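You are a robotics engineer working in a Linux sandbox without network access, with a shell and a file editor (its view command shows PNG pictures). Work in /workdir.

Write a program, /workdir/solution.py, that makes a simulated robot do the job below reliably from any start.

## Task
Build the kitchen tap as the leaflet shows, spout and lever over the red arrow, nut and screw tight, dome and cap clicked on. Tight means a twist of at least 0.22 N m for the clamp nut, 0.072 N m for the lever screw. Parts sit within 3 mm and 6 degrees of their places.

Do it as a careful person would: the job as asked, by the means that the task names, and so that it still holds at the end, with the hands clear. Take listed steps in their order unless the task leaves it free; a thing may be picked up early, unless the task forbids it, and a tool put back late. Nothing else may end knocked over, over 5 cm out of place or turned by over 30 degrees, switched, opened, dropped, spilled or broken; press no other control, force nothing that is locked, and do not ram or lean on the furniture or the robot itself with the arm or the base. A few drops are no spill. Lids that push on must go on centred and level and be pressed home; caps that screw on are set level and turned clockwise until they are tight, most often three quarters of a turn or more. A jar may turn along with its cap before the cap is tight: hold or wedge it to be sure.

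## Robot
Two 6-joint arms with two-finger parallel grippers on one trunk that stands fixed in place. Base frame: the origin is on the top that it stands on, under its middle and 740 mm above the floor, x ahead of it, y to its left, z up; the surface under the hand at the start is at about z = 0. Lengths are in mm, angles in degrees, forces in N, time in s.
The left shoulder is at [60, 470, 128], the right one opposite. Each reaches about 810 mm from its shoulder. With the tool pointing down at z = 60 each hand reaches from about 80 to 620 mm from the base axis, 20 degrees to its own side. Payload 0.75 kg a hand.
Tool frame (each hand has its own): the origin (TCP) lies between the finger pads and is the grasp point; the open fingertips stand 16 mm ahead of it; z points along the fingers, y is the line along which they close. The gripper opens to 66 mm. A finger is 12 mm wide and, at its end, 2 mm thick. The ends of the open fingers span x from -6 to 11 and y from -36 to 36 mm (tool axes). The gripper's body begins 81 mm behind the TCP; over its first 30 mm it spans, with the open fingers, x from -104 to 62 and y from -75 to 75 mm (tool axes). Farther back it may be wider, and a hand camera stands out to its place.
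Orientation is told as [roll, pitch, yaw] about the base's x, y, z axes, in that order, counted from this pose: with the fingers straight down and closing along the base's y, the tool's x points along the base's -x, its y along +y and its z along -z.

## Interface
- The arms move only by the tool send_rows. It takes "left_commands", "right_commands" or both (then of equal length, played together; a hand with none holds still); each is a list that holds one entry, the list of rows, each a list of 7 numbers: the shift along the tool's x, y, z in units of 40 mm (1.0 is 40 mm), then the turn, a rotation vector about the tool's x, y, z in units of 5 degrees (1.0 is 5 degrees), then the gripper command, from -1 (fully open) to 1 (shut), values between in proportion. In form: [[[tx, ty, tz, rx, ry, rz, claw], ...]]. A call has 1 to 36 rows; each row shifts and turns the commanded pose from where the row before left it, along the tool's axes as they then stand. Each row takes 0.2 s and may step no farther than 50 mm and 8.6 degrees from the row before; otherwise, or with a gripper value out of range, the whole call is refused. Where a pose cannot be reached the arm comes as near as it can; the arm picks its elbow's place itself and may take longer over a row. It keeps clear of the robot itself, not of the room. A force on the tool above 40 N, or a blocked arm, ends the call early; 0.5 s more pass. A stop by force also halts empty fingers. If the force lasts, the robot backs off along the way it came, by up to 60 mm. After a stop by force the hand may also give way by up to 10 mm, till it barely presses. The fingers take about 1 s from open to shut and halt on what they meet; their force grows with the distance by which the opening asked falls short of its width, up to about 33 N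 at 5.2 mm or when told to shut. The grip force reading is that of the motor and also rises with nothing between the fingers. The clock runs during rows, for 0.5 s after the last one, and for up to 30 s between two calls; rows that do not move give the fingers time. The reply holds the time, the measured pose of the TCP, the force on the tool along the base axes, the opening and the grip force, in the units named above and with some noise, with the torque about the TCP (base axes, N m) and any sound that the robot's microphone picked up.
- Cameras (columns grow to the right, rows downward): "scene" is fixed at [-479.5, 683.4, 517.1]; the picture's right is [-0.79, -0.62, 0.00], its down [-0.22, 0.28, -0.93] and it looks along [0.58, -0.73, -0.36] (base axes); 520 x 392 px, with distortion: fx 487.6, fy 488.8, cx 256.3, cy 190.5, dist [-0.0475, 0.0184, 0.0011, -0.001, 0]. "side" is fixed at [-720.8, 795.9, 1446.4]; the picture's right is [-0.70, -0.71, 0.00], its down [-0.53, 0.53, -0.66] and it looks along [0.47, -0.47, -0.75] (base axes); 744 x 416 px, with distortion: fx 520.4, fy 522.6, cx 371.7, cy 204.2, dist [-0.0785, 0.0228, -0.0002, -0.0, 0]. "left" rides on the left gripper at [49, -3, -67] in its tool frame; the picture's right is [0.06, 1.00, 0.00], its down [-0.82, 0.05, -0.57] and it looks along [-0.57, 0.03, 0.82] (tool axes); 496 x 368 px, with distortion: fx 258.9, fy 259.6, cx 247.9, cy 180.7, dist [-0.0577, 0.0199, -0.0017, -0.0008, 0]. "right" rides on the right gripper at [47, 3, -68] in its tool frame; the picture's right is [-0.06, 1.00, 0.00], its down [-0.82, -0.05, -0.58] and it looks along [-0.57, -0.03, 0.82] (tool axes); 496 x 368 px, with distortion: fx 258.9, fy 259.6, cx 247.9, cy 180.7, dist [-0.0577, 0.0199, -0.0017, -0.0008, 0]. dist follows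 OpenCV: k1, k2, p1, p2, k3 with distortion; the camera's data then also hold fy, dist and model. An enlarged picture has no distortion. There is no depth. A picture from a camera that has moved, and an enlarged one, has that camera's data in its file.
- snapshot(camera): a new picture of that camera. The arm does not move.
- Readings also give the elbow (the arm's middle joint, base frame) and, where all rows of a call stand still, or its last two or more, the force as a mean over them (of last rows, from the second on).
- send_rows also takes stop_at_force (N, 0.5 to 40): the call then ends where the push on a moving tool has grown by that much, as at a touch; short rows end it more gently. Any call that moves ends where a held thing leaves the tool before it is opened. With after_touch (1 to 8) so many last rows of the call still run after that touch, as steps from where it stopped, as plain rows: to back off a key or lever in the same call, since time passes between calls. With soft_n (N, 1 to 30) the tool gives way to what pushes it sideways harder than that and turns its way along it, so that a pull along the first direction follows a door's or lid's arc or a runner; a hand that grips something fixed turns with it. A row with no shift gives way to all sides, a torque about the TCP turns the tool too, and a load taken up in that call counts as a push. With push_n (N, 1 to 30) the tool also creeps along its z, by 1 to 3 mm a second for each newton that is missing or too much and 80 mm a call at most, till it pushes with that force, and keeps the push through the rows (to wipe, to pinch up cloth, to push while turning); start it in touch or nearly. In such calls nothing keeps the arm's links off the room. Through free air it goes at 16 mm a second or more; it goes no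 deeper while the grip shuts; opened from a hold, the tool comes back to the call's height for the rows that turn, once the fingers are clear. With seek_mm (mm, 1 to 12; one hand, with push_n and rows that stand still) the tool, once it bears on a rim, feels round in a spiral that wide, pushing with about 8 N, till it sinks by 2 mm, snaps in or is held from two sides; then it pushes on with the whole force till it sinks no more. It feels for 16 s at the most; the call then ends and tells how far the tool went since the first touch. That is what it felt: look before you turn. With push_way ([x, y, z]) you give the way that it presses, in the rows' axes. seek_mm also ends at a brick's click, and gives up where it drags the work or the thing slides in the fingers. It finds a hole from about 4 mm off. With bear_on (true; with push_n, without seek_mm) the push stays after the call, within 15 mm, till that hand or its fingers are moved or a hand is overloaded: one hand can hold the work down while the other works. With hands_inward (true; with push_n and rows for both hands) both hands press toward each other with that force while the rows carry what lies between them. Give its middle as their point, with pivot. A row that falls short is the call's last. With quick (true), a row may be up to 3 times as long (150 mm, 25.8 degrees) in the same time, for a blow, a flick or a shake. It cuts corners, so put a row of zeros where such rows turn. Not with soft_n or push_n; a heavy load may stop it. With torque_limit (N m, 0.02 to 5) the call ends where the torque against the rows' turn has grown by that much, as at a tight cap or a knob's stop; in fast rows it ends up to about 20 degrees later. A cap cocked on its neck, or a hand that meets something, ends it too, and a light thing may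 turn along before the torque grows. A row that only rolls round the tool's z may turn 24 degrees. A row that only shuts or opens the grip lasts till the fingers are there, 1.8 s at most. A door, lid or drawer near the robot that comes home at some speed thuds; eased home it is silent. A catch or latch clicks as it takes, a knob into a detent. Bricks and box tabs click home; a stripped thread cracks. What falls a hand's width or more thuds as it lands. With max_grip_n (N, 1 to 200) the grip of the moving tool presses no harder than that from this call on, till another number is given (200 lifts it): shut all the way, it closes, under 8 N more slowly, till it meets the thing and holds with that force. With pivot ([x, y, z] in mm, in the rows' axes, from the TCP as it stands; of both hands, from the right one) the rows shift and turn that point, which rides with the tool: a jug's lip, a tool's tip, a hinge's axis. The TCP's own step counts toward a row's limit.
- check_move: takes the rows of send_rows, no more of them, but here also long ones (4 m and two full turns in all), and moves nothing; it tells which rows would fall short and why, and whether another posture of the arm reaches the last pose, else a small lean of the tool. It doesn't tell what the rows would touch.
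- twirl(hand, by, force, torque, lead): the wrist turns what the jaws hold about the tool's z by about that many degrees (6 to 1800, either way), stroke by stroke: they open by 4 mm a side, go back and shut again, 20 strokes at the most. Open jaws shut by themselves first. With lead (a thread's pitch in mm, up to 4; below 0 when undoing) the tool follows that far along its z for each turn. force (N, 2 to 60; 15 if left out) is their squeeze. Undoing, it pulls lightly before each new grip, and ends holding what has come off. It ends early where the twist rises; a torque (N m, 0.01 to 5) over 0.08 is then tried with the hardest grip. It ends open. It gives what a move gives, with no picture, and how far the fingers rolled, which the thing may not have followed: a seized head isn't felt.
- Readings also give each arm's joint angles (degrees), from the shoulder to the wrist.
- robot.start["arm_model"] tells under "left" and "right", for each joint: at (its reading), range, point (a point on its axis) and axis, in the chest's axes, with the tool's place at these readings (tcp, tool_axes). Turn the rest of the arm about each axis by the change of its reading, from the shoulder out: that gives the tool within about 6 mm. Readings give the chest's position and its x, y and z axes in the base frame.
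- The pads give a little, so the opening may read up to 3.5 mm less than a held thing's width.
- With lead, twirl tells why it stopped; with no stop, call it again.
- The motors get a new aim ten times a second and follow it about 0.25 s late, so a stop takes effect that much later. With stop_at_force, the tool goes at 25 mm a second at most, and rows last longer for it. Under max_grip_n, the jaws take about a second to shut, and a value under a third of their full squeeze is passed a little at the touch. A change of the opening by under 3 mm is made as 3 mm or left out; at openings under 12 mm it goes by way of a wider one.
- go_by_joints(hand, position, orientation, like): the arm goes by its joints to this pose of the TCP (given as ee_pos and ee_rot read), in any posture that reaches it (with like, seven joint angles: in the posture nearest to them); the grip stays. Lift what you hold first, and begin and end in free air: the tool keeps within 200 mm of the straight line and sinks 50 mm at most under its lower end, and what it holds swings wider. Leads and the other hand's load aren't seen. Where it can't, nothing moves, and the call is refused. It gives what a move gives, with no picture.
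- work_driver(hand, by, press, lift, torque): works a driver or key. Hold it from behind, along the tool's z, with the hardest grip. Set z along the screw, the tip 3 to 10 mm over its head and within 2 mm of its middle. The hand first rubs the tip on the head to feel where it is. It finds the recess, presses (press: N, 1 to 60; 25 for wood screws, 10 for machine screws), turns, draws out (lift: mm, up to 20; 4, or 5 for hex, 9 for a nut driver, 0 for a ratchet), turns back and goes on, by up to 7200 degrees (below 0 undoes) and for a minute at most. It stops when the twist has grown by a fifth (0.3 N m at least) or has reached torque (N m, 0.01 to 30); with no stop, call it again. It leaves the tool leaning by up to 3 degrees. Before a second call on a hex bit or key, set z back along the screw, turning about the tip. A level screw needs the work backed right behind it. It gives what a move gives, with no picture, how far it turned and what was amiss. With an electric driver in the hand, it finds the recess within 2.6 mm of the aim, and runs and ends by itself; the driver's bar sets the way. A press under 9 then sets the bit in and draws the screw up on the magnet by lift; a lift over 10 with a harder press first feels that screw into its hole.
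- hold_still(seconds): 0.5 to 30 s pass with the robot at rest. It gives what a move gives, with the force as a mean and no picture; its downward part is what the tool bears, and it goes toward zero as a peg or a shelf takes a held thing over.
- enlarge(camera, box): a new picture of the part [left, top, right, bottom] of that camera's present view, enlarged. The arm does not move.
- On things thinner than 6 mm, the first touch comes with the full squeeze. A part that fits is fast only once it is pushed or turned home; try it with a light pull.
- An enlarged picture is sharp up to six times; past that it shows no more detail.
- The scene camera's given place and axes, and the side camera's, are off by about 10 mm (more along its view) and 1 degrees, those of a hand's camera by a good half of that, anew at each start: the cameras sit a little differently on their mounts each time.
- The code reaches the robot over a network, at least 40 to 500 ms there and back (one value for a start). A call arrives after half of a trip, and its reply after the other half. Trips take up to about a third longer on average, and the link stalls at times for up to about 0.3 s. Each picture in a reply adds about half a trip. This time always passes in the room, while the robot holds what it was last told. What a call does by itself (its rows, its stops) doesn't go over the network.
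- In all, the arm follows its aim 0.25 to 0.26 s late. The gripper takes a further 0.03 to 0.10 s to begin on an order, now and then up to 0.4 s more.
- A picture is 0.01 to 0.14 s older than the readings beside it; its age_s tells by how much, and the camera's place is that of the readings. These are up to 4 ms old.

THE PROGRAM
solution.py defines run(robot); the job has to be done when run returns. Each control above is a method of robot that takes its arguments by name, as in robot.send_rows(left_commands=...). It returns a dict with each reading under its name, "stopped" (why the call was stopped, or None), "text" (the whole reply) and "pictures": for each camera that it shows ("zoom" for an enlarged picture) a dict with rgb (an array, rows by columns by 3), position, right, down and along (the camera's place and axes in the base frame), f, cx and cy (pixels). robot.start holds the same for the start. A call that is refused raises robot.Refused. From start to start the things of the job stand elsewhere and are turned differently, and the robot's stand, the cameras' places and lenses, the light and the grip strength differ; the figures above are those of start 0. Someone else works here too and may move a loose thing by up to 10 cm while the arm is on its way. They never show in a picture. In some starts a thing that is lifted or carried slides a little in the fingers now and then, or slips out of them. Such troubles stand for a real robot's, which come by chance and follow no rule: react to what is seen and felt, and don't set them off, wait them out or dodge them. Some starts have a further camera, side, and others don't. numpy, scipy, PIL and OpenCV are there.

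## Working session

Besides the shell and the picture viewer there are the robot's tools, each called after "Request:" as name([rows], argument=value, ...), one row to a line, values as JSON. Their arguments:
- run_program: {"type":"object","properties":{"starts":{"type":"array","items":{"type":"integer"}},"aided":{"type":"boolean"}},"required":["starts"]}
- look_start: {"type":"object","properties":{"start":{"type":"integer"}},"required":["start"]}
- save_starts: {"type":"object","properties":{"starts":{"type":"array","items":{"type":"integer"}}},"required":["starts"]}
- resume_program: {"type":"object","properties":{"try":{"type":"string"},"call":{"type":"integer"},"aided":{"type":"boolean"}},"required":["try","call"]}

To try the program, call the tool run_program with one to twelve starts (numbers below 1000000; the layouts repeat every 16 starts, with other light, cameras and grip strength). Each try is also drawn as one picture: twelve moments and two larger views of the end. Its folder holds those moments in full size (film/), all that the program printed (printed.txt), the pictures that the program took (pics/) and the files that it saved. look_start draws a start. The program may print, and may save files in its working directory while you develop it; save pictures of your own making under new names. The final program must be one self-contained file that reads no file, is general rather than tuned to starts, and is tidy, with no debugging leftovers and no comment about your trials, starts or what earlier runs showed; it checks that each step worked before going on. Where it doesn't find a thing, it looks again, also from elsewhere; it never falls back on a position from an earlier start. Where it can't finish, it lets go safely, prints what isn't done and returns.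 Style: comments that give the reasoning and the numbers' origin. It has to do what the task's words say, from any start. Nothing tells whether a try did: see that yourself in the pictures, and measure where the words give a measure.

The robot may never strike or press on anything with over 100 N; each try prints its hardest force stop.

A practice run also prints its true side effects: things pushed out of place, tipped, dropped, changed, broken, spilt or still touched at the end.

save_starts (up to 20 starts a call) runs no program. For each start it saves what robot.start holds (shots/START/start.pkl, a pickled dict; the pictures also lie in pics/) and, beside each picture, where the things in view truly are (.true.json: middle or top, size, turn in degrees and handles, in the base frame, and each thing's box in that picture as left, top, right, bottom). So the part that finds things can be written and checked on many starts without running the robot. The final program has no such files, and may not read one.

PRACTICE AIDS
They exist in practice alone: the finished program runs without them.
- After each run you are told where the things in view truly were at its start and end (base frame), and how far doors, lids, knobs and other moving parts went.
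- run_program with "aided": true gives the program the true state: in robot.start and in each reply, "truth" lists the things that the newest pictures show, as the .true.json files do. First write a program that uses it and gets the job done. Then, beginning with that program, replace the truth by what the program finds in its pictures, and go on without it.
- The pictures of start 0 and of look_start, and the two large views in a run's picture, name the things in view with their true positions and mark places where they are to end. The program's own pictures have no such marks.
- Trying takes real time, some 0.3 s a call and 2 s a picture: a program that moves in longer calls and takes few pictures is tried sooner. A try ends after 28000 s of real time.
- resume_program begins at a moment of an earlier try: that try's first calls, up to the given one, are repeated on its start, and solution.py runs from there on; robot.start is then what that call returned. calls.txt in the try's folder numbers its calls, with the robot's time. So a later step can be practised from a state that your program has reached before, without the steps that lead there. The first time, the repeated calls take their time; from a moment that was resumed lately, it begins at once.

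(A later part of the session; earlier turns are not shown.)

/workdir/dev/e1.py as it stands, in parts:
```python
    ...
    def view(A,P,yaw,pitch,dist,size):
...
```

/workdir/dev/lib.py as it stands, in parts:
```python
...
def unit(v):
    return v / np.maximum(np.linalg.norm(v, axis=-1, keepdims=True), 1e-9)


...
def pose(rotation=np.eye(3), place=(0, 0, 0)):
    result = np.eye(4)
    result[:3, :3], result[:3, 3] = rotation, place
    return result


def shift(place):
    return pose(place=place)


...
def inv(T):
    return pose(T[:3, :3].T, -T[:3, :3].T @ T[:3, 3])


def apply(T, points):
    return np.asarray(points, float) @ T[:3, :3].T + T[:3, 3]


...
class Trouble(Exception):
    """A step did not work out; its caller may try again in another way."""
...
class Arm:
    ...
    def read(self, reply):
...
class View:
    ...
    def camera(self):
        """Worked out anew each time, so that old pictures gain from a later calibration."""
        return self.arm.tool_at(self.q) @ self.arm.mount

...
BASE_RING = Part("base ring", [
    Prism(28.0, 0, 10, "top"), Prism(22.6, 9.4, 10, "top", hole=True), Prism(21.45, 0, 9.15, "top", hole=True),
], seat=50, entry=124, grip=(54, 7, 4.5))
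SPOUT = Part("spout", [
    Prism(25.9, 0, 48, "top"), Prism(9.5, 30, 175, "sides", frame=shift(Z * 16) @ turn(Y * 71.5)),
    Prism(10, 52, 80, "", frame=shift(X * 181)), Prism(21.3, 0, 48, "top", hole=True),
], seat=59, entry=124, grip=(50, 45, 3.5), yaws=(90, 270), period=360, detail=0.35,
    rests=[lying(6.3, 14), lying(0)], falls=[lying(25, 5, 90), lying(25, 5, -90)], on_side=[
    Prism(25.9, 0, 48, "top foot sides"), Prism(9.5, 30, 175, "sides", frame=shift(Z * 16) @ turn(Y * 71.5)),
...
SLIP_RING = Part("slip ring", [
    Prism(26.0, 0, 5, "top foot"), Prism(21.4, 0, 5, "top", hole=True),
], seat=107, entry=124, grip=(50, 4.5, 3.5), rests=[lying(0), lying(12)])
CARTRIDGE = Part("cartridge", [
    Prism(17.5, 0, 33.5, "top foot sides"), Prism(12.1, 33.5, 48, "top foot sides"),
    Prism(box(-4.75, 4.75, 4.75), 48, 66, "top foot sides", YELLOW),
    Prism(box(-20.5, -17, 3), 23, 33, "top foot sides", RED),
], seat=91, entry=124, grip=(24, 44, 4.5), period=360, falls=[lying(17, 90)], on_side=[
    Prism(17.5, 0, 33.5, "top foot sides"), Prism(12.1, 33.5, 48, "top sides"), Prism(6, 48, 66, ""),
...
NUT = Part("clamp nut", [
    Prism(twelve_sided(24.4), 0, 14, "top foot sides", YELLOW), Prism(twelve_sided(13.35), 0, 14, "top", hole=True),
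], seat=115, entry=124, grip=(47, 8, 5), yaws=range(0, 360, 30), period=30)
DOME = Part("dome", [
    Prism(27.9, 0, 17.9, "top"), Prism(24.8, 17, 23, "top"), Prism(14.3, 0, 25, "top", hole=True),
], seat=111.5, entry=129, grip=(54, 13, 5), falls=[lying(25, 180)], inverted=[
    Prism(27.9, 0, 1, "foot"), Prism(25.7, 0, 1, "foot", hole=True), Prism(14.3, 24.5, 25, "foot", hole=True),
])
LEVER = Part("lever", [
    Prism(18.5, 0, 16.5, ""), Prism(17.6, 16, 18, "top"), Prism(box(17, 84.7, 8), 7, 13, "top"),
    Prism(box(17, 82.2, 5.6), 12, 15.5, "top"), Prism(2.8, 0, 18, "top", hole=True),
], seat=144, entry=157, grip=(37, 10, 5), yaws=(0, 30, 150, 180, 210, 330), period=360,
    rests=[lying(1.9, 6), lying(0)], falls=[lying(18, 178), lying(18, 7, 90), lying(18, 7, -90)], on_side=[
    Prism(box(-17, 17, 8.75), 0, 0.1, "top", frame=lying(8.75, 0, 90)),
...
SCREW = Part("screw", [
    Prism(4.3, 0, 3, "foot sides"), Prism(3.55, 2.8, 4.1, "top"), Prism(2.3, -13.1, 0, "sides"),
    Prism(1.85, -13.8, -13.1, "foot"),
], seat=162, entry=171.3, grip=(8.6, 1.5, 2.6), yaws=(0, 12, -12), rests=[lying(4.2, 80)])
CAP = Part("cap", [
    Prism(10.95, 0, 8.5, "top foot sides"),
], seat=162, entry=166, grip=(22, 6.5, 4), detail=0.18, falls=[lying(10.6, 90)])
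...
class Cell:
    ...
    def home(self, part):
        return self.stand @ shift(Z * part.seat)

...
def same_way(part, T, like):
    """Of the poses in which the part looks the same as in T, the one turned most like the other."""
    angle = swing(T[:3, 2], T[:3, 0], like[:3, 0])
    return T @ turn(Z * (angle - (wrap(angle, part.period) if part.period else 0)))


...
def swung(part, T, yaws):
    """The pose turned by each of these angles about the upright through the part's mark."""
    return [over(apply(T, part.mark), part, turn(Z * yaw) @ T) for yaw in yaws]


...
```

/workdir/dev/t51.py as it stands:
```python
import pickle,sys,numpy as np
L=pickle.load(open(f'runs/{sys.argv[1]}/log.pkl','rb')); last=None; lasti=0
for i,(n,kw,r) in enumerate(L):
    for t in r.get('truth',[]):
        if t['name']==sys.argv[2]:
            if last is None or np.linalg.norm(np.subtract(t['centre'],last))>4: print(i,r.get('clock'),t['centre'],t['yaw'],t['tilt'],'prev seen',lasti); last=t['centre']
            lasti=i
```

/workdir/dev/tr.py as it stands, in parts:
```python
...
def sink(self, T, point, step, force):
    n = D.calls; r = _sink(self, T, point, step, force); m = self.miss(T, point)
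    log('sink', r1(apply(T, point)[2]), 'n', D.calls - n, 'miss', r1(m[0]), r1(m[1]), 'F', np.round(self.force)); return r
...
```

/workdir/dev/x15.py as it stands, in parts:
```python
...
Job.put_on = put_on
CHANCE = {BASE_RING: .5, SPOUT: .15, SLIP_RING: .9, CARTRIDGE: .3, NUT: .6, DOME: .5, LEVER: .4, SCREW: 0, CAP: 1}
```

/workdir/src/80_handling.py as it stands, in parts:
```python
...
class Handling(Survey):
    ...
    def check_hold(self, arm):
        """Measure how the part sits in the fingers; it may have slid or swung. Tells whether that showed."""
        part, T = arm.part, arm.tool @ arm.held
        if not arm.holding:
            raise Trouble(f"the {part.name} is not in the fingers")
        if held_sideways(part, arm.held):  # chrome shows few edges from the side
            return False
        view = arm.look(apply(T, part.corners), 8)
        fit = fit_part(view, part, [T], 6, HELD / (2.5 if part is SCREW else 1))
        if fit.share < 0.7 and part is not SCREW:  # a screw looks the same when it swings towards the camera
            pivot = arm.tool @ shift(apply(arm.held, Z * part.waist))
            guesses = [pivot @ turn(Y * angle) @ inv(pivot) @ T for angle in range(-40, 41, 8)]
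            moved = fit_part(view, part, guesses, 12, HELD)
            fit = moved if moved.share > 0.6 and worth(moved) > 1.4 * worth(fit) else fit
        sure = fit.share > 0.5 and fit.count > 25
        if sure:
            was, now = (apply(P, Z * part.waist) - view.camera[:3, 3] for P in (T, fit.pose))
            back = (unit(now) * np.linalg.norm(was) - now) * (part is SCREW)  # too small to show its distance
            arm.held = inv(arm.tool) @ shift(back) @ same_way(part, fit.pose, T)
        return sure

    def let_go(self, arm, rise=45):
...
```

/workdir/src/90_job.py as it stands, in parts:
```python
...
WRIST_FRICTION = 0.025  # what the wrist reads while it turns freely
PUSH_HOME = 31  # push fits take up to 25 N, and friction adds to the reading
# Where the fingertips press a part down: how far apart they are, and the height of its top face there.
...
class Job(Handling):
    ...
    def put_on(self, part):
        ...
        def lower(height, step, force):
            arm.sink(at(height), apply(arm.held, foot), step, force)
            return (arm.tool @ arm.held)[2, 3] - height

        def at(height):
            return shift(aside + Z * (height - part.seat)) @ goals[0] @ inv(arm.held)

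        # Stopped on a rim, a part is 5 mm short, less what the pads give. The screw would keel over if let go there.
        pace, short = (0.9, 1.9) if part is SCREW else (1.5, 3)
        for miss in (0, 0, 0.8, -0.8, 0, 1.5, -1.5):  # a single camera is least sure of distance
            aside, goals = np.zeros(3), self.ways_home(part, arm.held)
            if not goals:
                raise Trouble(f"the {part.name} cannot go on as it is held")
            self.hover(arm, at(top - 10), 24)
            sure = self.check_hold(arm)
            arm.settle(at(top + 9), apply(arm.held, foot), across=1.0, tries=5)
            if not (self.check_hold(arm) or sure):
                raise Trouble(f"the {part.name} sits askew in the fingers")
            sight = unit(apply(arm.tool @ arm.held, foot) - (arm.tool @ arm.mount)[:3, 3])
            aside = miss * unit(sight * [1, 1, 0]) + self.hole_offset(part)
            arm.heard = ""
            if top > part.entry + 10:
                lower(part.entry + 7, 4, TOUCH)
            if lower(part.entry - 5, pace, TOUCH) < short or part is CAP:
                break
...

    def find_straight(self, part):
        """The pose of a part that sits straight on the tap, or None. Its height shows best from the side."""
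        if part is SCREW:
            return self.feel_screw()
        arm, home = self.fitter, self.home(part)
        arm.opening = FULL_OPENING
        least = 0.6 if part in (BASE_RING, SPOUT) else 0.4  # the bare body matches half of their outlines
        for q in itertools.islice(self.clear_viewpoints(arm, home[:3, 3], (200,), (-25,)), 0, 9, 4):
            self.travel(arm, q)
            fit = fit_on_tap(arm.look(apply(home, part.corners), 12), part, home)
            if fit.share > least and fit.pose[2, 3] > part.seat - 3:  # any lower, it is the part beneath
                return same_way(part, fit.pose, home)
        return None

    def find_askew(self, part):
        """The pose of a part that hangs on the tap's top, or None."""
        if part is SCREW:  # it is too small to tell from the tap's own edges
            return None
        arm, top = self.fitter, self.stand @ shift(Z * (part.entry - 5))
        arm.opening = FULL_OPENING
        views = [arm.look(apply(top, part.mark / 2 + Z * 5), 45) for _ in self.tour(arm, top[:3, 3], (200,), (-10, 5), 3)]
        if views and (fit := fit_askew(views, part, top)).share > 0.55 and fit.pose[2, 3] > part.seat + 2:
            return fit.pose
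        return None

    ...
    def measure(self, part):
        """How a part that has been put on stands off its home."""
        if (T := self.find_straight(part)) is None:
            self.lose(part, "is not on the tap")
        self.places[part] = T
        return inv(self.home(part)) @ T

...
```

```bash
cd /workdir && python3 - <<'E'
def sub(f,a,b):
    s=open(f).read(); assert s.count(a)==1,(f,a,s.count(a)); open(f,'w').write(s.replace(a,b))
f='src/90_job.py'
sub(f,'''    def find_straight(self, part):
        """The pose of a part that sits straight on the tap, or None. Its height shows best from the side."""
''','''    def find_straight(self, part, least=SURE_SHARE):
        """The pose of a part that sits straight on the tap, or None. Its height shows best from the side."""
''')
sub(f,'''        least = 0.6 if part in (BASE_RING, SPOUT) else 0.4  # the bare body matches half of their outlines
''','')
sub(f,'''.share > 0.55 and fit.pose[2, 3] > part.seat + 2:''','''.share > SURE_SHARE and fit.pose[2, 3] > part.seat - 3:''')
sub(f,'''        """How a part that has been put on stands off its home."""
        if (T := self.find_straight(part)) is None:''','''        """How a part stands off its home. As it is known to be on the tap, a poorer match will do."""
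        if (T := self.find_straight(part, 0.4)) is None:''')
sub(f,'''PUSH_HOME = 31 ''','''SURE_SHARE = 0.57  # where a part is missing, the tap's own edges still match up to half of its outline
PUSH_HOME = 31 ''')
sub(f,'''            arm.sink(at(height), apply(arm.held, foot), step, force)
''','''            arm.sink(at(height), apply(arm.held, foot), step, force)
            if arm.width < part.span / 2:
                raise Trouble(f"the {part.name} came out of the fingers")
''')
sub(f,'''        for miss in (0, 0, 0.8,''','''        least = 0.62 if part is SCREW and self.failures < 3 else 0.5  # a screw that leans by 10 degrees matches less
        for miss in (0, 0, 0.8,''')
sub(f,'''            sure = self.check_hold(arm)
''','''            match = self.check_hold(arm)
''')
sub(f,'''            if not (self.check_hold(arm) or sure):''','''            if max(match, self.check_hold(arm)) < least:''')
f='src/80_handling.py'
sub(f,'''it may have slid or swung. Tells whether that showed."""''','''it may have slid or swung. Returns how well that showed, or 0."""''')
sub(f,'''  # chrome shows few edges from the side
            return False
''','''  # chrome shows few edges from the side
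            return 0
''')
sub(f,'''        sure = fit.share > 0.5 and fit.count > 25
        if sure:
            was, now = (apply(P, Z * part.waist) - view.camera[:3, 3] for P in (T, fit.pose))
            back = (unit(now) * np.linalg.norm(was) - now) * (part is SCREW)  # too small to show its distance
            arm.held = inv(arm.tool) @ shift(back) @ same_way(part, fit.pose, T)
        return sure
''','''        if fit.share <= 0.5 or fit.count <= 25:
            return 0
        was, now = (apply(P, Z * part.waist) - view.camera[:3, 3] for P in (T, fit.pose))
        back = (unit(now) * np.linalg.norm(was) - now) * (part is SCREW)  # too small to show its distance
        arm.held = inv(arm.tool) @ shift(back) @ same_way(part, fit.pose, T)
        return fit.share
''')
sub('dev/x15.py',"CHANCE = {BASE_RING: .5, SPOUT: .15, SLIP_RING: .9, CARTRIDGE: .3, NUT: .6, DOME: .5, LEVER: .4, SCREW: 0, CAP: 1}","CHANCE = {BASE_RING: .2, SPOUT: .3, SLIP_RING: .7, CARTRIDGE: .1, NUT: .2, DOME: .2, LEVER: .3, SCREW: 0, CAP: 1}")
E
grep -n "check_hold" src/*.py; awk 'length>125' src/*.py; python3 build.py dbg.py aid.py tr.py x5.py x15.py && python3 -c "import solution"; grep -aE "DROP|ASKEW|!!|RESULT|take\(|bring" runs/077_start12/trace.txt | grep -a -A14 "DROP lever" | cut -c1-180
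```

```text
src/80_handling.py:225:        self.check_hold(arm)
src/80_handling.py:227:    def check_hold(self, arm):
src/80_handling.py:269:        doubt = 5 if self.check_hold(arm) else 20
src/90_job.py:75:            match = self.check_hold(arm)
src/90_job.py:77:            if max(match, self.check_hold(arm)) < least:
1151.3  DROP lever from [ -1.5   2.2 191.1] ([126.0, 72.0, 9.0], 11.0, 178, [-2.0, 19.0]) #864
1167.2   ASKEW [222, 224, 226] lever Fit([271.6   7.4 139.2] h91.6 l25.3 s0.33 n108) true ([126.0, 72.0, 9.0], 11.0, 178, [-2.0, 19.0])
1192.5  bring(lever) #891
1192.5   take(left,lever,[ 1.5 -0.  -4.3] h180.0 l11.1) #891
1254.1  bring(lever) #938
1254.1   take(left,lever,[-0.6 -0.3 -4.4] h-150.0 l22.2) #938
1303.4  bring(lever) #980
1339.7  bring(lever) #1006
1372.8  bring(lever) #1032
1413.5  bring(lever) #1062
1443.7  bring(lever) #1085
1478.9  bring(lever) #1108
1478.9   take(left,lever,[ 2.5 -0.  -4.1] h180.0 l6.1) #1108
1530.3  bring(lever) #1150
1530.3   take(left,lever,[ 2.6  1.5 -4. ] h-150.0 l3.5) #1150
```

Request:
run_program(starts=[1,2,4,5,7,10,13,14], aided=true)

```text
start 1: the program ran to its end; ended at 2714 s after 2465 calls; force stops 0; side effects: none; picture: runs/078_start1/film.png
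truly, at the start (base frame, mm): base ring middle [449.0, 60.0, 5.0], turned -21.0 degrees; tap spout middle [414.0, 252.0, 28.0], turned 42.0 degrees; slip ring middle [265.0, 320.0, 15.0], turned -90.0 degrees; tap cartridge middle [244.0, -265.0, 33.0], turned 59.0 degrees; tap lever middle [430.0, -74.0, 7.0], turned 36.0 degrees; clamp nut middle [355.0, -299.0, 7.0], turned -101.0 degrees; dome cover middle [86.0, -201.0, 12.0], turned 132.0 degrees; lever screw middle [198.0, -181.0, 3.0], turned -96.0 degrees; lever cap middle [319.0, -86.0, 5.0], turned -43.0 degrees; cross screwdriver middle [459.0, -184.0, 106.0], turned 92.0 degrees; leaflet middle [651.0, 108.0, 133.0], turned -91.0 degrees
truly, at the end (base frame, mm): base ring middle [330.0, 60.0, 55.0], turned -111.0 degrees; tap spout middle [331.0, 144.0, 101.0], turned -91.0 degrees; slip ring middle [334.0, 75.0, 117.0], turned -33.0 degrees; tap cartridge middle [244.0, -265.0, 33.0], turned 59.0 degrees; tap lever middle [437.0, -59.0, 7.0], turned 30.0 degrees; clamp nut middle [355.0, -299.0, 7.0], turned -101.0 degrees; dome cover middle [86.0, -201.0, 12.0], turned 132.0 degrees; lever screw middle [198.0, -181.0, 3.0], turned -96.0 degrees; lever cap middle [319.0, -86.0, 5.0], turned -43.0 degrees; cross screwdriver middle [459.0, -184.0, 106.0], turned 92.0 degrees
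On the way: test: let go of the base ring (1x); test: let go of the spout (1x); test: let go of the slip ring (1x); the slip ring is nowhere to be seen (10x)
Not done: the slip ring is nowhere to be seen; the slip ring is not fitted; the cartridge is not fitted; the clamp nut is not fitted; the dome is not fitted; the lever is not fitted; the screw is not fitted; the cap is not fitted

start 2: the program ran to its end; ended at 3156 s after 2664 calls; force stops 0; side effects: none; picture: runs/078_start2/film.png
truly, at the start (base frame, mm): base ring middle [159.0, 105.0, 5.0], turned 6.0 degrees; tap spout middle [444.0, 126.0, 28.0], turned -96.0 degrees; slip ring middle [265.0, 320.0, 15.0], turned -90.0 degrees; tap cartridge middle [409.0, -65.0, 33.0], turned 70.0 degrees; tap lever middle [295.0, -122.0, 7.0], turned 66.0 degrees; clamp nut middle [383.0, -225.0, 7.0], turned 61.0 degrees; dome cover middle [211.0, -181.0, 12.0], turned -175.0 degrees; lever screw middle [300.0, 176.0, 4.0], turned 25.0 degrees; lever cap middle [455.0, -282.0, 5.0], turned 128.0 degrees; cross screwdriver middle [459.0, -185.0, 106.0], turned 92.0 degrees; leaflet middle [625.0, 129.0, 133.0], turned -84.0 degrees
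truly, at the end (base frame, mm): base ring middle [329.0, 60.0, 55.0], turned 24.0 degrees; tap spout middle [329.0, 144.0, 101.0], turned -89.0 degrees; slip ring middle [330.0, 60.0, 109.0], turned 150.0 degrees; tap cartridge middle [340.0, 53.0, 137.0], turned -122.0 degrees; tap lever middle [295.0, -122.0, 7.0], turned 66.0 degrees; clamp nut middle [383.0, -225.0, 7.0], turned 61.0 degrees; dome cover middle [211.0, -181.0, 12.0], turned -175.0 degrees; lever screw middle [200.0, 12.0, 3.0], turned 35.0 degrees; lever cap middle [455.0, -282.0, 5.0], turned 128.0 degrees; cross screwdriver middle [459.0, -185.0, 106.0], turned 92.0 degrees
On the way: the spout has turned (1x); test: let go of the slip ring (1x); test: let go of the cartridge (1x); the cartridge is nowhere to be seen (10x)
Not done: the cartridge is nowhere to be seen; the cartridge is not fitted; the clamp nut is not fitted; the dome is not fitted; the lever is not fitted; the screw is not fitted; the cap is not fitted

start 4: the program ran to its end; ended at 2501 s after 2635 calls; force stops 0; side effects: none; picture: runs/078_start4/film.png
truly, at the start (base frame, mm): base ring middle [98.0, 230.0, 5.0], turned 92.0 degrees; tap spout middle [349.0, 307.0, 28.0], turned -32.0 degrees; slip ring middle [215.0, 270.0, 15.0], turned -90.0 degrees; tap cartridge middle [193.0, 91.0, 33.0], turned -93.0 degrees; tap lever middle [295.0, -158.0, 9.0], turned 119.0 degrees; clamp nut middle [149.0, -127.0, 7.0], turned -101.0 degrees; dome cover middle [57.0, -249.0, 12.0], turned 126.0 degrees; lever cap middle [369.0, -105.0, 5.0], turned 169.0 degrees; cross screwdriver middle [409.0, -235.0, 106.0], turned 92.0 degrees; leaflet middle [611.0, 69.0, 133.0], turned -86.0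 degrees
truly, at the end (base frame, mm): base ring middle [280.0, 9.0, 55.0], turned -149.0 degrees; tap spout middle [280.0, 94.0, 101.0], turned -90.0 degrees; slip ring middle [280.0, 11.0, 109.0], turned 91.0 degrees; tap cartridge middle [-37.0, 98.0, 33.0], turned 124.0 degrees; tap lever middle [295.0, -158.0, 9.0], turned 119.0 degrees; clamp nut middle [149.0, -127.0, 7.0], turned -101.0 degrees; dome cover middle [57.0, -249.0, 12.0], turned 126.0 degrees; lever cap middle [369.0, -105.0, 5.0], turned 169.0 degrees; cross screwdriver middle [409.0, -235.0, 106.0], turned 92.0 degrees
On the way: test: let go of the spout (1x); the spout is nowhere to be seen (1x); the cartridge is not where it was (1x); the cartridge is nowhere to be seen (10x)
Not done: the cartridge is nowhere to be seen; the cartridge is not fitted; the clamp nut is not fitted; the dome is not fitted; the lever is not fitted; the screw is not fitted; the cap is not fitted

start 5: the program ran to its end; ended at 1734 s after 1515 calls; force stops 0; side effects: none; picture: runs/078_start5/film.png
truly, at the start (base frame, mm): base ring middle [145.0, 248.0, 5.0], turned -130.0 degrees; tap spout middle [409.0, 275.0, 43.0], turned -77.0 degrees; slip ring middle [265.0, 270.0, 15.0], turned -90.0 degrees; tap cartridge middle [255.0, -250.0, 33.0], turned -59.0 degrees; tap lever middle [383.0, -240.0, 7.0], turned 83.0 degrees; clamp nut middle [446.0, -4.0, 7.0], turned 159.0 degrees; dome cover middle [195.0, -57.0, 12.0], turned 98.0 degrees; lever cap middle [204.0, -339.0, 5.0], turned -2.0 degrees; cross screwdriver middle [459.0, -234.0, 106.0], turned 92.0 degrees; leaflet middle [638.0, 114.0, 133.0], turned -97.0 degrees
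truly, at the end (base frame, mm): base ring middle [330.0, 10.0, 55.0], turned 81.0 degrees; tap spout middle [332.0, 94.0, 101.0], turned -91.0 degrees; slip ring middle [330.0, 10.0, 109.0], turned 151.0 degrees; tap cartridge middle [330.0, 9.0, 124.0], turned -89.0 degrees; tap lever middle [330.0, 44.0, 153.0], turned -91.0 degrees; clamp nut middle [330.0, 10.0, 122.0], turned -102.0 degrees; dome cover middle [330.0, 10.0, 124.0], turned 60.0 degrees; lever cap middle [330.0, 11.0, 167.0], turned 2.0 degrees; cross screwdriver middle [459.0, -234.0, 106.0], turned 92.0 degrees
On the way: the spout has turned (1x); the fingers slid off the screw (5x); test: let go of the cap (1x)
The tap is built; the clamp nut bore 0.331 N m and the screw bore 0.093 N m.

start 7: the program ran to its end; ended at 1553 s after 1265 calls; force stops 0; side effects: none; picture: runs/078_start7/film.png
truly, at the start (base frame, mm): base ring middle [422.0, 100.0, 5.0], turned 107.0 degrees; tap spout middle [340.0, 263.0, 43.0], turned -90.0 degrees; slip ring middle [215.0, 270.0, 15.0], turned -90.0 degrees; tap cartridge middle [117.0, -25.0, 33.0], turned -177.0 degrees; tap lever middle [497.0, -147.0, 7.0], turned 73.0 degrees; clamp nut middle [276.0, -249.0, 7.0], turned 71.0 degrees; dome cover middle [145.0, -238.0, 12.0], turned -166.0 degrees; lever screw middle [429.0, -336.0, 3.0], turned 94.0 degrees; lever cap middle [399.0, -21.0, 5.0], turned 118.0 degrees; cross screwdriver middle [409.0, -235.0, 106.0], turned 92.0 degrees; leaflet middle [588.0, 155.0, 133.0], turned -86.0 degrees
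truly, at the end (base frame, mm): base ring middle [280.0, 10.0, 55.0], turned -74.0 degrees; tap spout middle [280.0, 94.0, 101.0], turned -90.0 degrees; slip ring middle [280.0, 11.0, 109.0], turned -45.0 degrees; tap cartridge middle [280.0, 8.0, 124.0], turned -91.0 degrees; tap lever middle [279.0, 43.0, 153.0], turned -88.0 degrees; dome cover middle [280.0, 10.0, 124.0], turned -167.0 degrees; lever cap middle [280.0, 10.0, 167.0], turned 163.0 degrees; cross screwdriver middle [409.0, -235.0, 106.0], turned 92.0 degrees
On the way: the spout has turned (1x); test: let go of the spout (1x); the fingers slid off the clamp nut (1x); test: let go of the cap (1x)
The tap is built; the clamp nut bore 0.356 N m and the screw bore 0.091 N m.

start 10: the program ran to its end; ended at 1558 s after 1086 calls; force stops 0; side effects: none; picture: runs/078_start10/film.png
truly, at the start (base frame, mm): base ring middle [82.0, 176.0, 5.0], turned -64.0 degrees; tap spout middle [417.0, 39.0, 28.0], turned 97.0 degrees; slip ring middle [215.0, 270.0, 15.0], turned -90.0 degrees; tap cartridge middle [303.0, -216.0, 33.0], turned 23.0 degrees; tap lever middle [49.0, -270.0, 7.0], turned -100.0 degrees; clamp nut middle [72.0, -114.0, 7.0], turned 96.0 degrees; dome cover middle [503.0, -299.0, 12.0], turned -162.0 degrees; lever screw middle [306.0, -267.0, 3.0], turned -46.0 degrees; lever cap middle [357.0, -112.0, 5.0], turned -165.0 degrees; cross screwdriver middle [409.0, -234.0, 106.0], turned 92.0 degrees; leaflet middle [606.0, 30.0, 133.0], turned -93.0 degrees
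truly, at the end (base frame, mm): base ring middle [280.0, 10.0, 55.0], turned -168.0 degrees; tap spout middle [280.0, 94.0, 101.0], turned -90.0 degrees; slip ring middle [280.0, 11.0, 109.0], turned 118.0 degrees; tap cartridge middle [280.0, 9.0, 124.0], turned -90.0 degrees; tap lever middle [280.0, 44.0, 153.0], turned -90.0 degrees; clamp nut middle [280.0, 10.0, 122.0], turned -133.0 degrees; dome cover middle [280.0, 10.0, 124.0], turned -38.0 degrees; lever screw middle [280.0, 10.0, 157.0], turned 171.0 degrees; lever cap middle [279.0, 10.0, 167.0], turned 27.0 degrees; cross screwdriver middle [409.0, -234.0, 106.0], turned 92.0 degrees
On the way: test: let go of the slip ring (1x); the cartridge is not in the fingers (1x); test: let go of the cap (1x)
The tap is built; the clamp nut bore 0.342 N m and the screw bore 0.124 N m.

start 13: the program ran to its end; ended at 1715 s after 1153 calls; force stops 0; side effects: none; picture: runs/078_start13/film.png
truly, at the start (base frame, mm): base ring middle [297.0, 250.0, 5.0], turned 124.0 degrees; tap spout middle [400.0, 134.0, 28.0], turned 97.0 degrees; slip ring middle [215.0, 270.0, 15.0], turned -90.0 degrees; tap cartridge middle [483.0, -234.0, 33.0], turned 167.0 degrees; tap lever middle [298.0, -121.0, 9.0], turned 133.0 degrees; clamp nut middle [513.0, -104.0, 7.0], turned -47.0 degrees; dome cover middle [168.0, -186.0, 12.0], turned 150.0 degrees; lever screw middle [190.0, 36.0, 3.0], turned -28.0 degrees; lever cap middle [224.0, -369.0, 5.0], turned -132.0 degrees; cross screwdriver middle [409.0, -235.0, 106.0], turned 92.0 degrees; leaflet middle [580.0, 179.0, 133.0], turned -97.0 degrees
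truly, at the end (base frame, mm): base ring middle [280.0, 10.0, 55.0], turned -115.0 degrees; tap spout middle [280.0, 94.0, 101.0], turned -90.0 degrees; slip ring middle [280.0, 11.0, 109.0], turned 121.0 degrees; tap cartridge middle [280.0, 8.0, 124.0], turned -90.0 degrees; tap lever middle [280.0, 44.0, 153.0], turned -91.0 degrees; clamp nut middle [280.0, 10.0, 122.0], turned 16.0 degrees; dome cover middle [280.0, 10.0, 124.0], turned -138.0 degrees; lever cap middle [279.0, 10.0, 167.0], turned 135.0 degrees; cross screwdriver middle [409.0, -235.0, 106.0], turned 92.0 degrees; leaflet middle [580.0, 179.0, 133.0], turned -97.0 degrees
On the way: test: let go of the cap (1x)
The tap is built; the clamp nut bore 0.401 N m and the screw bore 0.101 N m.

start 14: the program ran to its end; ended at 1948 s after 1608 calls; force stops 0; side effects: none; picture: runs/078_start14/film.png
truly, at the start (base frame, mm): base ring middle [154.0, 236.0, 5.0], turned -32.0 degrees; tap spout middle [400.0, 183.0, 28.0], turned 83.0 degrees; slip ring middle [215.0, 270.0, 15.0], turned -90.0 degrees; tap cartridge middle [166.0, -90.0, 33.0], turned 78.0 degrees; tap lever middle [317.0, -387.0, 7.0], turned 74.0 degrees; clamp nut middle [359.0, 25.0, 7.0], turned -128.0 degrees; dome cover middle [246.0, -144.0, 12.0], turned -114.0 degrees; lever screw middle [469.0, -13.0, 3.0], turned 173.0 degrees; lever cap middle [402.0, -53.0, 5.0], turned -5.0 degrees; cross screwdriver middle [409.0, -234.0, 106.0], turned 92.0 degrees; leaflet middle [604.0, 63.0, 133.0], turned -93.0 degrees
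truly, at the end (base frame, mm): base ring middle [280.0, 10.0, 55.0], turned -152.0 degrees; tap spout middle [281.0, 94.0, 101.0], turned -91.0 degrees; slip ring middle [280.0, 11.0, 109.0], turned -43.0 degrees; tap cartridge middle [280.0, 9.0, 124.0], turned -91.0 degrees; tap lever middle [280.0, 44.0, 153.0], turned -91.0 degrees; clamp nut middle [280.0, 10.0, 122.0], turned -14.0 degrees; dome cover middle [280.0, 10.0, 124.0], turned 28.0 degrees; lever screw middle [280.0, 10.0, 157.0], turned 159.0 degrees; lever cap middle [280.0, 11.0, 167.0], turned 28.0 degrees; cross screwdriver middle [409.0, -234.0, 106.0], turned 92.0 degrees
On the way: test: let go of the slip ring (1x); the cartridge slipped out of the fingers (1x); test: let go of the clamp nut (1x); test: let go of the dome (1x); test: let go of the lever (1x); the lever is not between the fingers (1x); the lever is not where it was (1x); test: let go of the cap (1x)
The tap is built; the clamp nut bore 0.416 N m and the screw bore 0.093 N m.
```

```bash
cd /workdir; python3 dev/t51.py 078_start4 'tap cartridge'; grep -aE "DROP|ASKEW|!!|RESULT|take\(|bring|set_down" runs/078_start4/trace.txt | cut -c1-180 | head -30; for k in 1 2; do grep -aE "DROP|ASKEW" runs/078_start$k/trace.txt | cut -c1-180 | head -8; done
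```

```text
0 0.0 [193.0, 91.0, 33.0] -93.0 0 prev seen 0
222 275.6 [-37.0, 98.0, 33.0] 124.0 0 prev seen 221
 200.5  take(left,base ring,[-3.7  0.  18.3] h-0.0 l180.0) #155
 255.8  RESULT base ring [-0.  -0.6 -1.3] h-0.0 l0.4 ([280.0, 9.0, 55.0], 31.0, 0, [50.0, 60.0]) 
 255.8  take(left,spout,[ 0.   3.7 57.3] h-90.0 l180.0) #208
 275.6  DROP spout from [ -0.7   3.4 161. ] ([139.0, 98.0, 19.0], 85.0, 90, [-14.0, 53.0]) #224
 291.9   ASKEW [112, 114, 116] spout Fit([264.9  -3.8 110.9] h85.6 l34.4 s0.21 n63) true ([139.0, 98.0, 19.0], 85.0, 90, [-14.0, 53.0])
 324.9  bring(spout) #252
 649.2  bring(spout) #525
 649.2   take(left,spout,[ 0.  12.8 49.1] h-90.0 l111.5) #525
 674.9    set_down(left,[270.  160.    5.5] h105.1 l12.3) #539
 702.9  take(left,spout,[-0.  -3.7 57.3] h90.0 l180.0) #567
 755.2  RESULT spout [-0.6  0.1 -1.9] h-5.5 l1.7 ([280.0, 94.0, 101.0], 90.0, 2, [54.0, 147.0]) 
 758.9  take(left,slip ring,[-1.8  3.2 16.8] h-60.0 l180.0) #617
 803.4  RESULT slip ring [ 0.6 -0.1 -1.1] h0.0 l2.7 ([280.0, 11.0, 109.0], -89.0, 2, [106.0, 113.0]) 
 803.4  take(left,cartridge,[-1.9 -3.2 55.3] h60.0 l180.0) #654
 805.0    !! relook the cartridge is not where it was
 805.0   !! take the cartridge is not where it was
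 285.5  DROP base ring from [  0.6  -0.3 136.9] ([330.0, 60.0, 55.0], 69.0, 0, [50.0, 60.0]) #197
 307.1   ASKEW [111, 113, 115] base ring Fit([333.2  60.4 111.4] h91.2 l11.7 s0.36 n166) true ([330.0, 60.0, 55.0], 69.0, 0, [50.0, 60.0])
 350.7  DROP spout from [ -0.7   0.5 156.8] ([125.0, 119.0, 19.0], 65.0, 90, [-14.0, 53.0]) #230
 366.8   ASKEW [122, 124, 126] spout Fit([320.4  71.6 116.3] h82.4 l44.3 s0.26 n86) true ([125.0, 119.0, 19.0], 65.0, 90, [-14.0, 53.0])
 715.1  DROP slip ring from [  1.5   4.1 154.9] ([334.0, 75.0, 117.0], 147.0, 52, [89.0, 146.0]) #484
 736.4   ASKEW [210, 212, 214] slip ring Fit([332.5  62.4 108.5] h89.2 l22.1 s0.52 n190) true ([334.0, 75.0, 117.0], 147.0, 52, [89.0, 146.0])
 957.6   ASKEW [368, 370, 372] slip ring Fit([335.3  72.3 113.8] h94.7 l44.8 s0.46 n172) true ([334.0, 75.0, 117.0], 147.0, 52, [89.0, 146.0])
1177.9   ASKEW [526, 528, 530] slip ring Fit([335.6  72.  113.6] h95.6 l44.8 s0.47 n175) true ([334.0, 75.0, 117.0], 147.0, 52, [89.0, 146.0])
 440.9  DROP slip ring from [  5.7   1.1 152.8] ([336.0, 62.0, 157.0], 135.0, 1, [154.0, 160.0]) #340
 462.5   ASKEW [127, 129, 131] slip ring Fit([331.   62.1 107.6] h85.8 l19.2 s0.49 n181) true ([336.0, 62.0, 157.0], 135.0, 1, [154.0, 160.0])
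 605.5  DROP cartridge from [ -1.1   1.3 138.4] ([329.0, 60.0, 156.0], 90.0, 23, [116.0, 197.0]) #448
 623.4   ASKEW [153, 155, 157] cartridge Fit([327.8  66.1 113.3] h91.0 l17.0 s0.21 n124) true ([340.0, 53.0, 137.0], 58.0, 98, [109.0, 166.0])
 908.7   ASKEW [323, 325, 327] cartridge Fit([332.6  57.4 108. ] h92.1 l5.8 s0.15 n89) true ([340.0, 53.0, 137.0], 58.0, 98, [109.0, 166.0])
1187.6   ASKEW [493, 495, 497] cartridge Fit([332.5  57.3 108. ] h91.4 l5.7 s0.15 n87) true ([340.0, 53.0, 137.0], 58.0, 98, [109.0, 166.0])
1465.2   ASKEW [663, 665, 667] cartridge Fit([318.8  68.2 127.8] h86.5 l41.9 s0.16 n88) true ([340.0, 53.0, 137.0], 58.0, 98, [109.0, 166.0])
1740.9   ASKEW [831, 833, 835] cartridge Fit([333.9  57.7 107.6] h90.7 l4.7 s0.15 n87) true ([340.0, 53.0, 137.0], 58.0, 98, [109.0, 166.0])
```

```bash
cd /workdir && cat src/72_bench.py
```

```text
# ---------------------------------------------------------------- the bench, from many pictures

BENCH_CORNER, BENCH_SIZE = np.array([-40, -560]), np.array([760, 1120])  # as far as the arms reach
CUBE = np.array([5, 5, 8])  # the grain of the map of obstacles
TALLEST = 216  # the driver in its holder; only the leaflet is higher
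LEAFLET_SIDE, LEAFLET_TOP, LEAFLET_SLOPE = 212, 266, 0.56  # an A3 sheet that leans back by 30 degrees


def tint(view):
    """The ratio of blue to red, which shadows hardly change."""
    r, _, b = np.log(view.smooth() + 3).transpose(2, 0, 1)
    return b - r


def carve(views, cubes, known):
    """For each cube, how many pictures show the bare bench through it, and how many an unknown thing."""
    votes = np.zeros((3, len(cubes)), np.uint8)
    for arm in {view.arm for view in views}:
        own = [view for view in views if view.arm is arm]
        counts, tints = np.histogram(np.concatenate([tint(v)[v.fingers() == 0] for v in own]), np.arange(-1, 1, 0.02))
        bench = tints[ndimage.gaussian_filter1d(counts * 1.0, 3).argmax()]
        for view in own:
            bare = np.abs(tint(view) - bench) < 0.17  # half of the way to grey
            kind = np.where(cv2.erode(cv2.medianBlur(bare.astype(np.uint8), 5), None), 1, 2)
            solids = [apply(inv(view.camera), solid) for solid in known]
            covered = view.mask_of([solid for solid in solids if solid[:, 2].min() > 20])
            kind[(view.fingers() | cv2.dilate(covered, None, iterations=4)) > 0] = 0
            for first in range(0, len(cubes), 50000):  # in batches, to save memory
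                at = np.round(view.project(cubes[first:first + 50000])).astype(int)
                seen = np.flatnonzero(view.shows(at))
                votes[kind[at[seen, 1], at[seen, 0]], first + seen] += 1
    return votes[1:]


def find_leaflet(floor, bare, covered):
    """The middle of the leaflet's foot, with x to its back: a line with bare bench before and beside it."""
    patch = grid(*[np.arange(-55, 56) * CUBE[0]] * 2, 0).reshape(111, 111, 3)
    options = []
    for yaw in range(0, 360, 2):
        behind, along, _ = np.moveaxis(patch @ rot(Z * yaw), -1, 0)
        under, round_it = ((np.abs(along) < LEAFLET_SIDE + more) & (behind > -more) & (behind < 40) for more in (0, 30))
        round_it &= ~under
        votes = cv2.filter2D(covered * 1.0 - bare, -1, under / under.sum() - round_it / round_it.sum(),
                             borderType=cv2.BORDER_CONSTANT) * (floor @ compass(yaw) > 0)  # it faces the robot
        options.append((votes.max(), yaw, shift(floor.reshape(-1, 3)[votes.argmax()]) @ turn(Z * yaw)))
    score, _, foot = max(options)
    return foot if score > 1.2 else None  # a perfect match has 2


def map_clutter(views, known, body):
    """Points on all that stands on the bench besides the known solids and the robot, and where parts can lie."""
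    axes = [np.arange(low, high, step) for low, high, step in
            zip(np.r_[BENCH_CORNER, 0], np.r_[BENCH_CORNER + BENCH_SIZE, TALLEST + 1], CUBE)]
    cubes = grid(*axes).reshape(*map(len, axes), 3)
    through, stopped = carve(views, cubes.reshape(-1, 3), known).reshape(2, *cubes.shape[:3])
    filled, floor = through <= stopped / 8, cubes[:, :, 0]  # one picture in nine may err; what none shows is filled
    bare = ~filled[..., 0]
    top = cv2.fillConvexPoly(np.zeros(bare.shape, np.uint8), cv2.convexHull(np.argwhere(bare)[:, ::-1]), 1) > 0
    wall = grid(floor[top, 0].max(), axes[1][::4], np.arange(0, 700, 20))  # may stand right behind the bench
    top = ndimage.binary_erosion(top, iterations=3) & (Room(body * [1, 1, 0]).distance(floor) > 20)
    leaflet, face = find_leaflet(floor, bare, ~bare & (stopped[..., 0] > 0)), np.zeros((0, 3))
    if leaflet is not None:
        face = grid(0, np.linspace(-LEAFLET_SIDE, LEAFLET_SIDE, 54), np.linspace(0, LEAFLET_TOP, 36))
        face = apply(leaflet, face + X * face[:, 2:] * LEAFLET_SLOPE)
        behind, along, _ = np.moveaxis(apply(inv(leaflet), floor), -1, 0)
        top &= (behind < -8) | (np.abs(along) > LEAFLET_SIDE + 10 + np.where(bare, 0, behind / 2))
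    filled[..., 0] &= top & ndimage.binary_closing(~bare & (stopped[..., 0] > 0), iterations=3)  # also under a part
    for level in range(1, filled.shape[2]):  # nothing floats, or juts out past its own foot
        filled[..., level] &= filled[..., 0] & ndimage.binary_dilation(filled[..., level - 1])
    # Paint marks are flat, but carve no better than low blocks. Both are sunk a little, so that they
    # keep parts from being put there, yet not fingers from coming down. What is under 20 mm wide counts so.
    solid = filled & ndimage.binary_opening(filled[..., 0], np.ones((5, 5)))[..., None]
    return np.vstack([wall, face, cubes[solid & ~ndimage.binary_erosion(solid)], floor[filled[..., 0]] - 3 * Z]), top


def edge_field(image, seen):
    """Each pixel's edge as a vector at twice its angle, so that light on dark adds to dark on light."""
    dy, dx = (cv2.Sobel(image, -1, *d) / 8 for d in ((1, 0), (0, 1)))
    xx, xy, yy = (np.einsum("ijk,ijk->ij", a, b) for a, b in ((dx, dx), (dx, dy), (dy, dy)))
    strongest = cv2.dilate(xx + yy, None) + 25 * max(0.5, np.median((xx + yy)[seen]))
    return np.dstack([xx - yy, 2 * xy]) / strongest[..., None]


def specks(image, seen):
    """How far each pixel is unlike its surroundings, and how far darker, which paint and scratches never are."""
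    around = cv2.medianBlur(image.astype(np.uint8), 27) + 0.5
    off = (image - around) / (around.mean(-1, keepdims=True) + 2)
    return np.dstack([3 * np.linalg.norm(off, axis=-1), -6 * off.mean(-1)]).clip(0, 1)


def laid_over(views, measure, height):
    """The mean of a measure over pictures warped as if from straight above, a pixel to the mm.

    They agree only on what lies at the height for which they are warped.
    """
    total = np.zeros((*BENCH_SIZE, 3), np.float32)
    for view in views:
        corners = view.on_level(grid((0, 1), (0, 1), 0)[:, :2] * view.size, height)[:, :2] - BENCH_CORNER
        low, high = (c.clip(0, BENCH_SIZE - 1).astype(int) for c in (corners.min(0), corners.max(0)))
        lens = np.c_[X * view.f, Y * view.f, np.r_[view.centre, 1]]
        warp = lens @ inv(view.camera)[:3] @ shift(np.r_[BENCH_CORNER + low, height])[:, [1, 0, 3]]
        flat, seen = (cv2.warpPerspective(image, warp, (high + 1 - low)[::-1], flags=cv2.WARP_INVERSE_MAP | cv2.INTER_LINEAR)
                      for image in (view.smooth(), 255 - 255 * view.fingers()))
        seen = cv2.erode(seen, None) == 255
        if seen.any():
            total[low[0]:high[0] + 1, low[1]:high[1] + 1] += np.dstack([measure(flat, seen), seen]) * seen[..., None]
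    return cv2.split(total[..., :2] / (total[..., 2:] + 0.2))


def likelihood(views, part, rest):
    """For each place on the bench, how much it looks as if the part lay there so."""
    def weighed(field, *kernels):
        return [cv2.filter2D(layer, -1, kernel) for layer, kernel in zip(field, kernels)]

    (x, y), votes = np.mgrid[-32:33, -32:33], 0
    if part is SCREW:  # a speck of 19 by 7 mm with some shadow, on plain ground
        field = laid_over(views, specks, rest[2, 3])
        for c, s, _ in compass(np.arange(0, 180, 20)):
            off = np.hypot((np.abs(x * c + y * s) - 6).clip(0), y * c - x * s)
            core, wider, ground = (m / m.sum() for m in (off < 3.5, off < 5.5, np.abs(off - 8.5) < 2.5))
            unlike, darker = weighed(field, core - 1.5 * ground, wider - ground)
            votes = np.maximum(votes, np.minimum(unlike, 0.4) + 2 * np.minimum(darker, 0.15))
        return votes
    rims = [(np.linalg.norm(piece.rim[0], axis=1).mean(), apply(rest, Z * piece.high)[2])
            for piece in part.pieces if "top" in piece.edges and len(piece.corners) >= 12]
    for radius, height in rims:
        ring, twice = np.exp(-0.5 * (np.hypot(x, y) - radius) ** 2), 2 * np.arctan2(y, x)
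        votes += sum(weighed(laid_over(views, edge_field, height), ring * np.cos(twice), ring * np.sin(twice)))
    return votes / sum(2 * np.pi * radius for radius, _ in rims)


def likely_places(views, part, levels, least=0.4):
    """Scores and places where the part may lie. True places mostly score over 0.65."""
    for level, rest in itertools.product(levels, part.rests):
        votes = likelihood(views, part, shift(Z * level) @ rest)
        for at in np.argwhere((votes > least) & (votes == cv2.dilate(votes, np.ones((21, 21))))):
            yield votes[tuple(at)], np.r_[BENCH_CORNER + at, level]


def changed_places(views, known, room):
    """Scores and places where the bench was bare, but no longer is."""
    floor = grid(*[np.arange(low, low + size, 5) for low, size in zip(BENCH_CORNER, BENCH_SIZE)], 12)
    through, stopped = carve(views, floor, known)
    votes = cv2.GaussianBlur(((stopped > through) & (room.distance(floor) > 18)).reshape(BENCH_SIZE // 5) * 0.65, (0, 0), 2)
    for at in np.flatnonzero((votes > 0.18) & (votes == cv2.dilate(votes, np.ones((7, 7))))):  # the cap gives 0.25
        yield votes.flat[at], floor[at] * [1, 1, 0]
```

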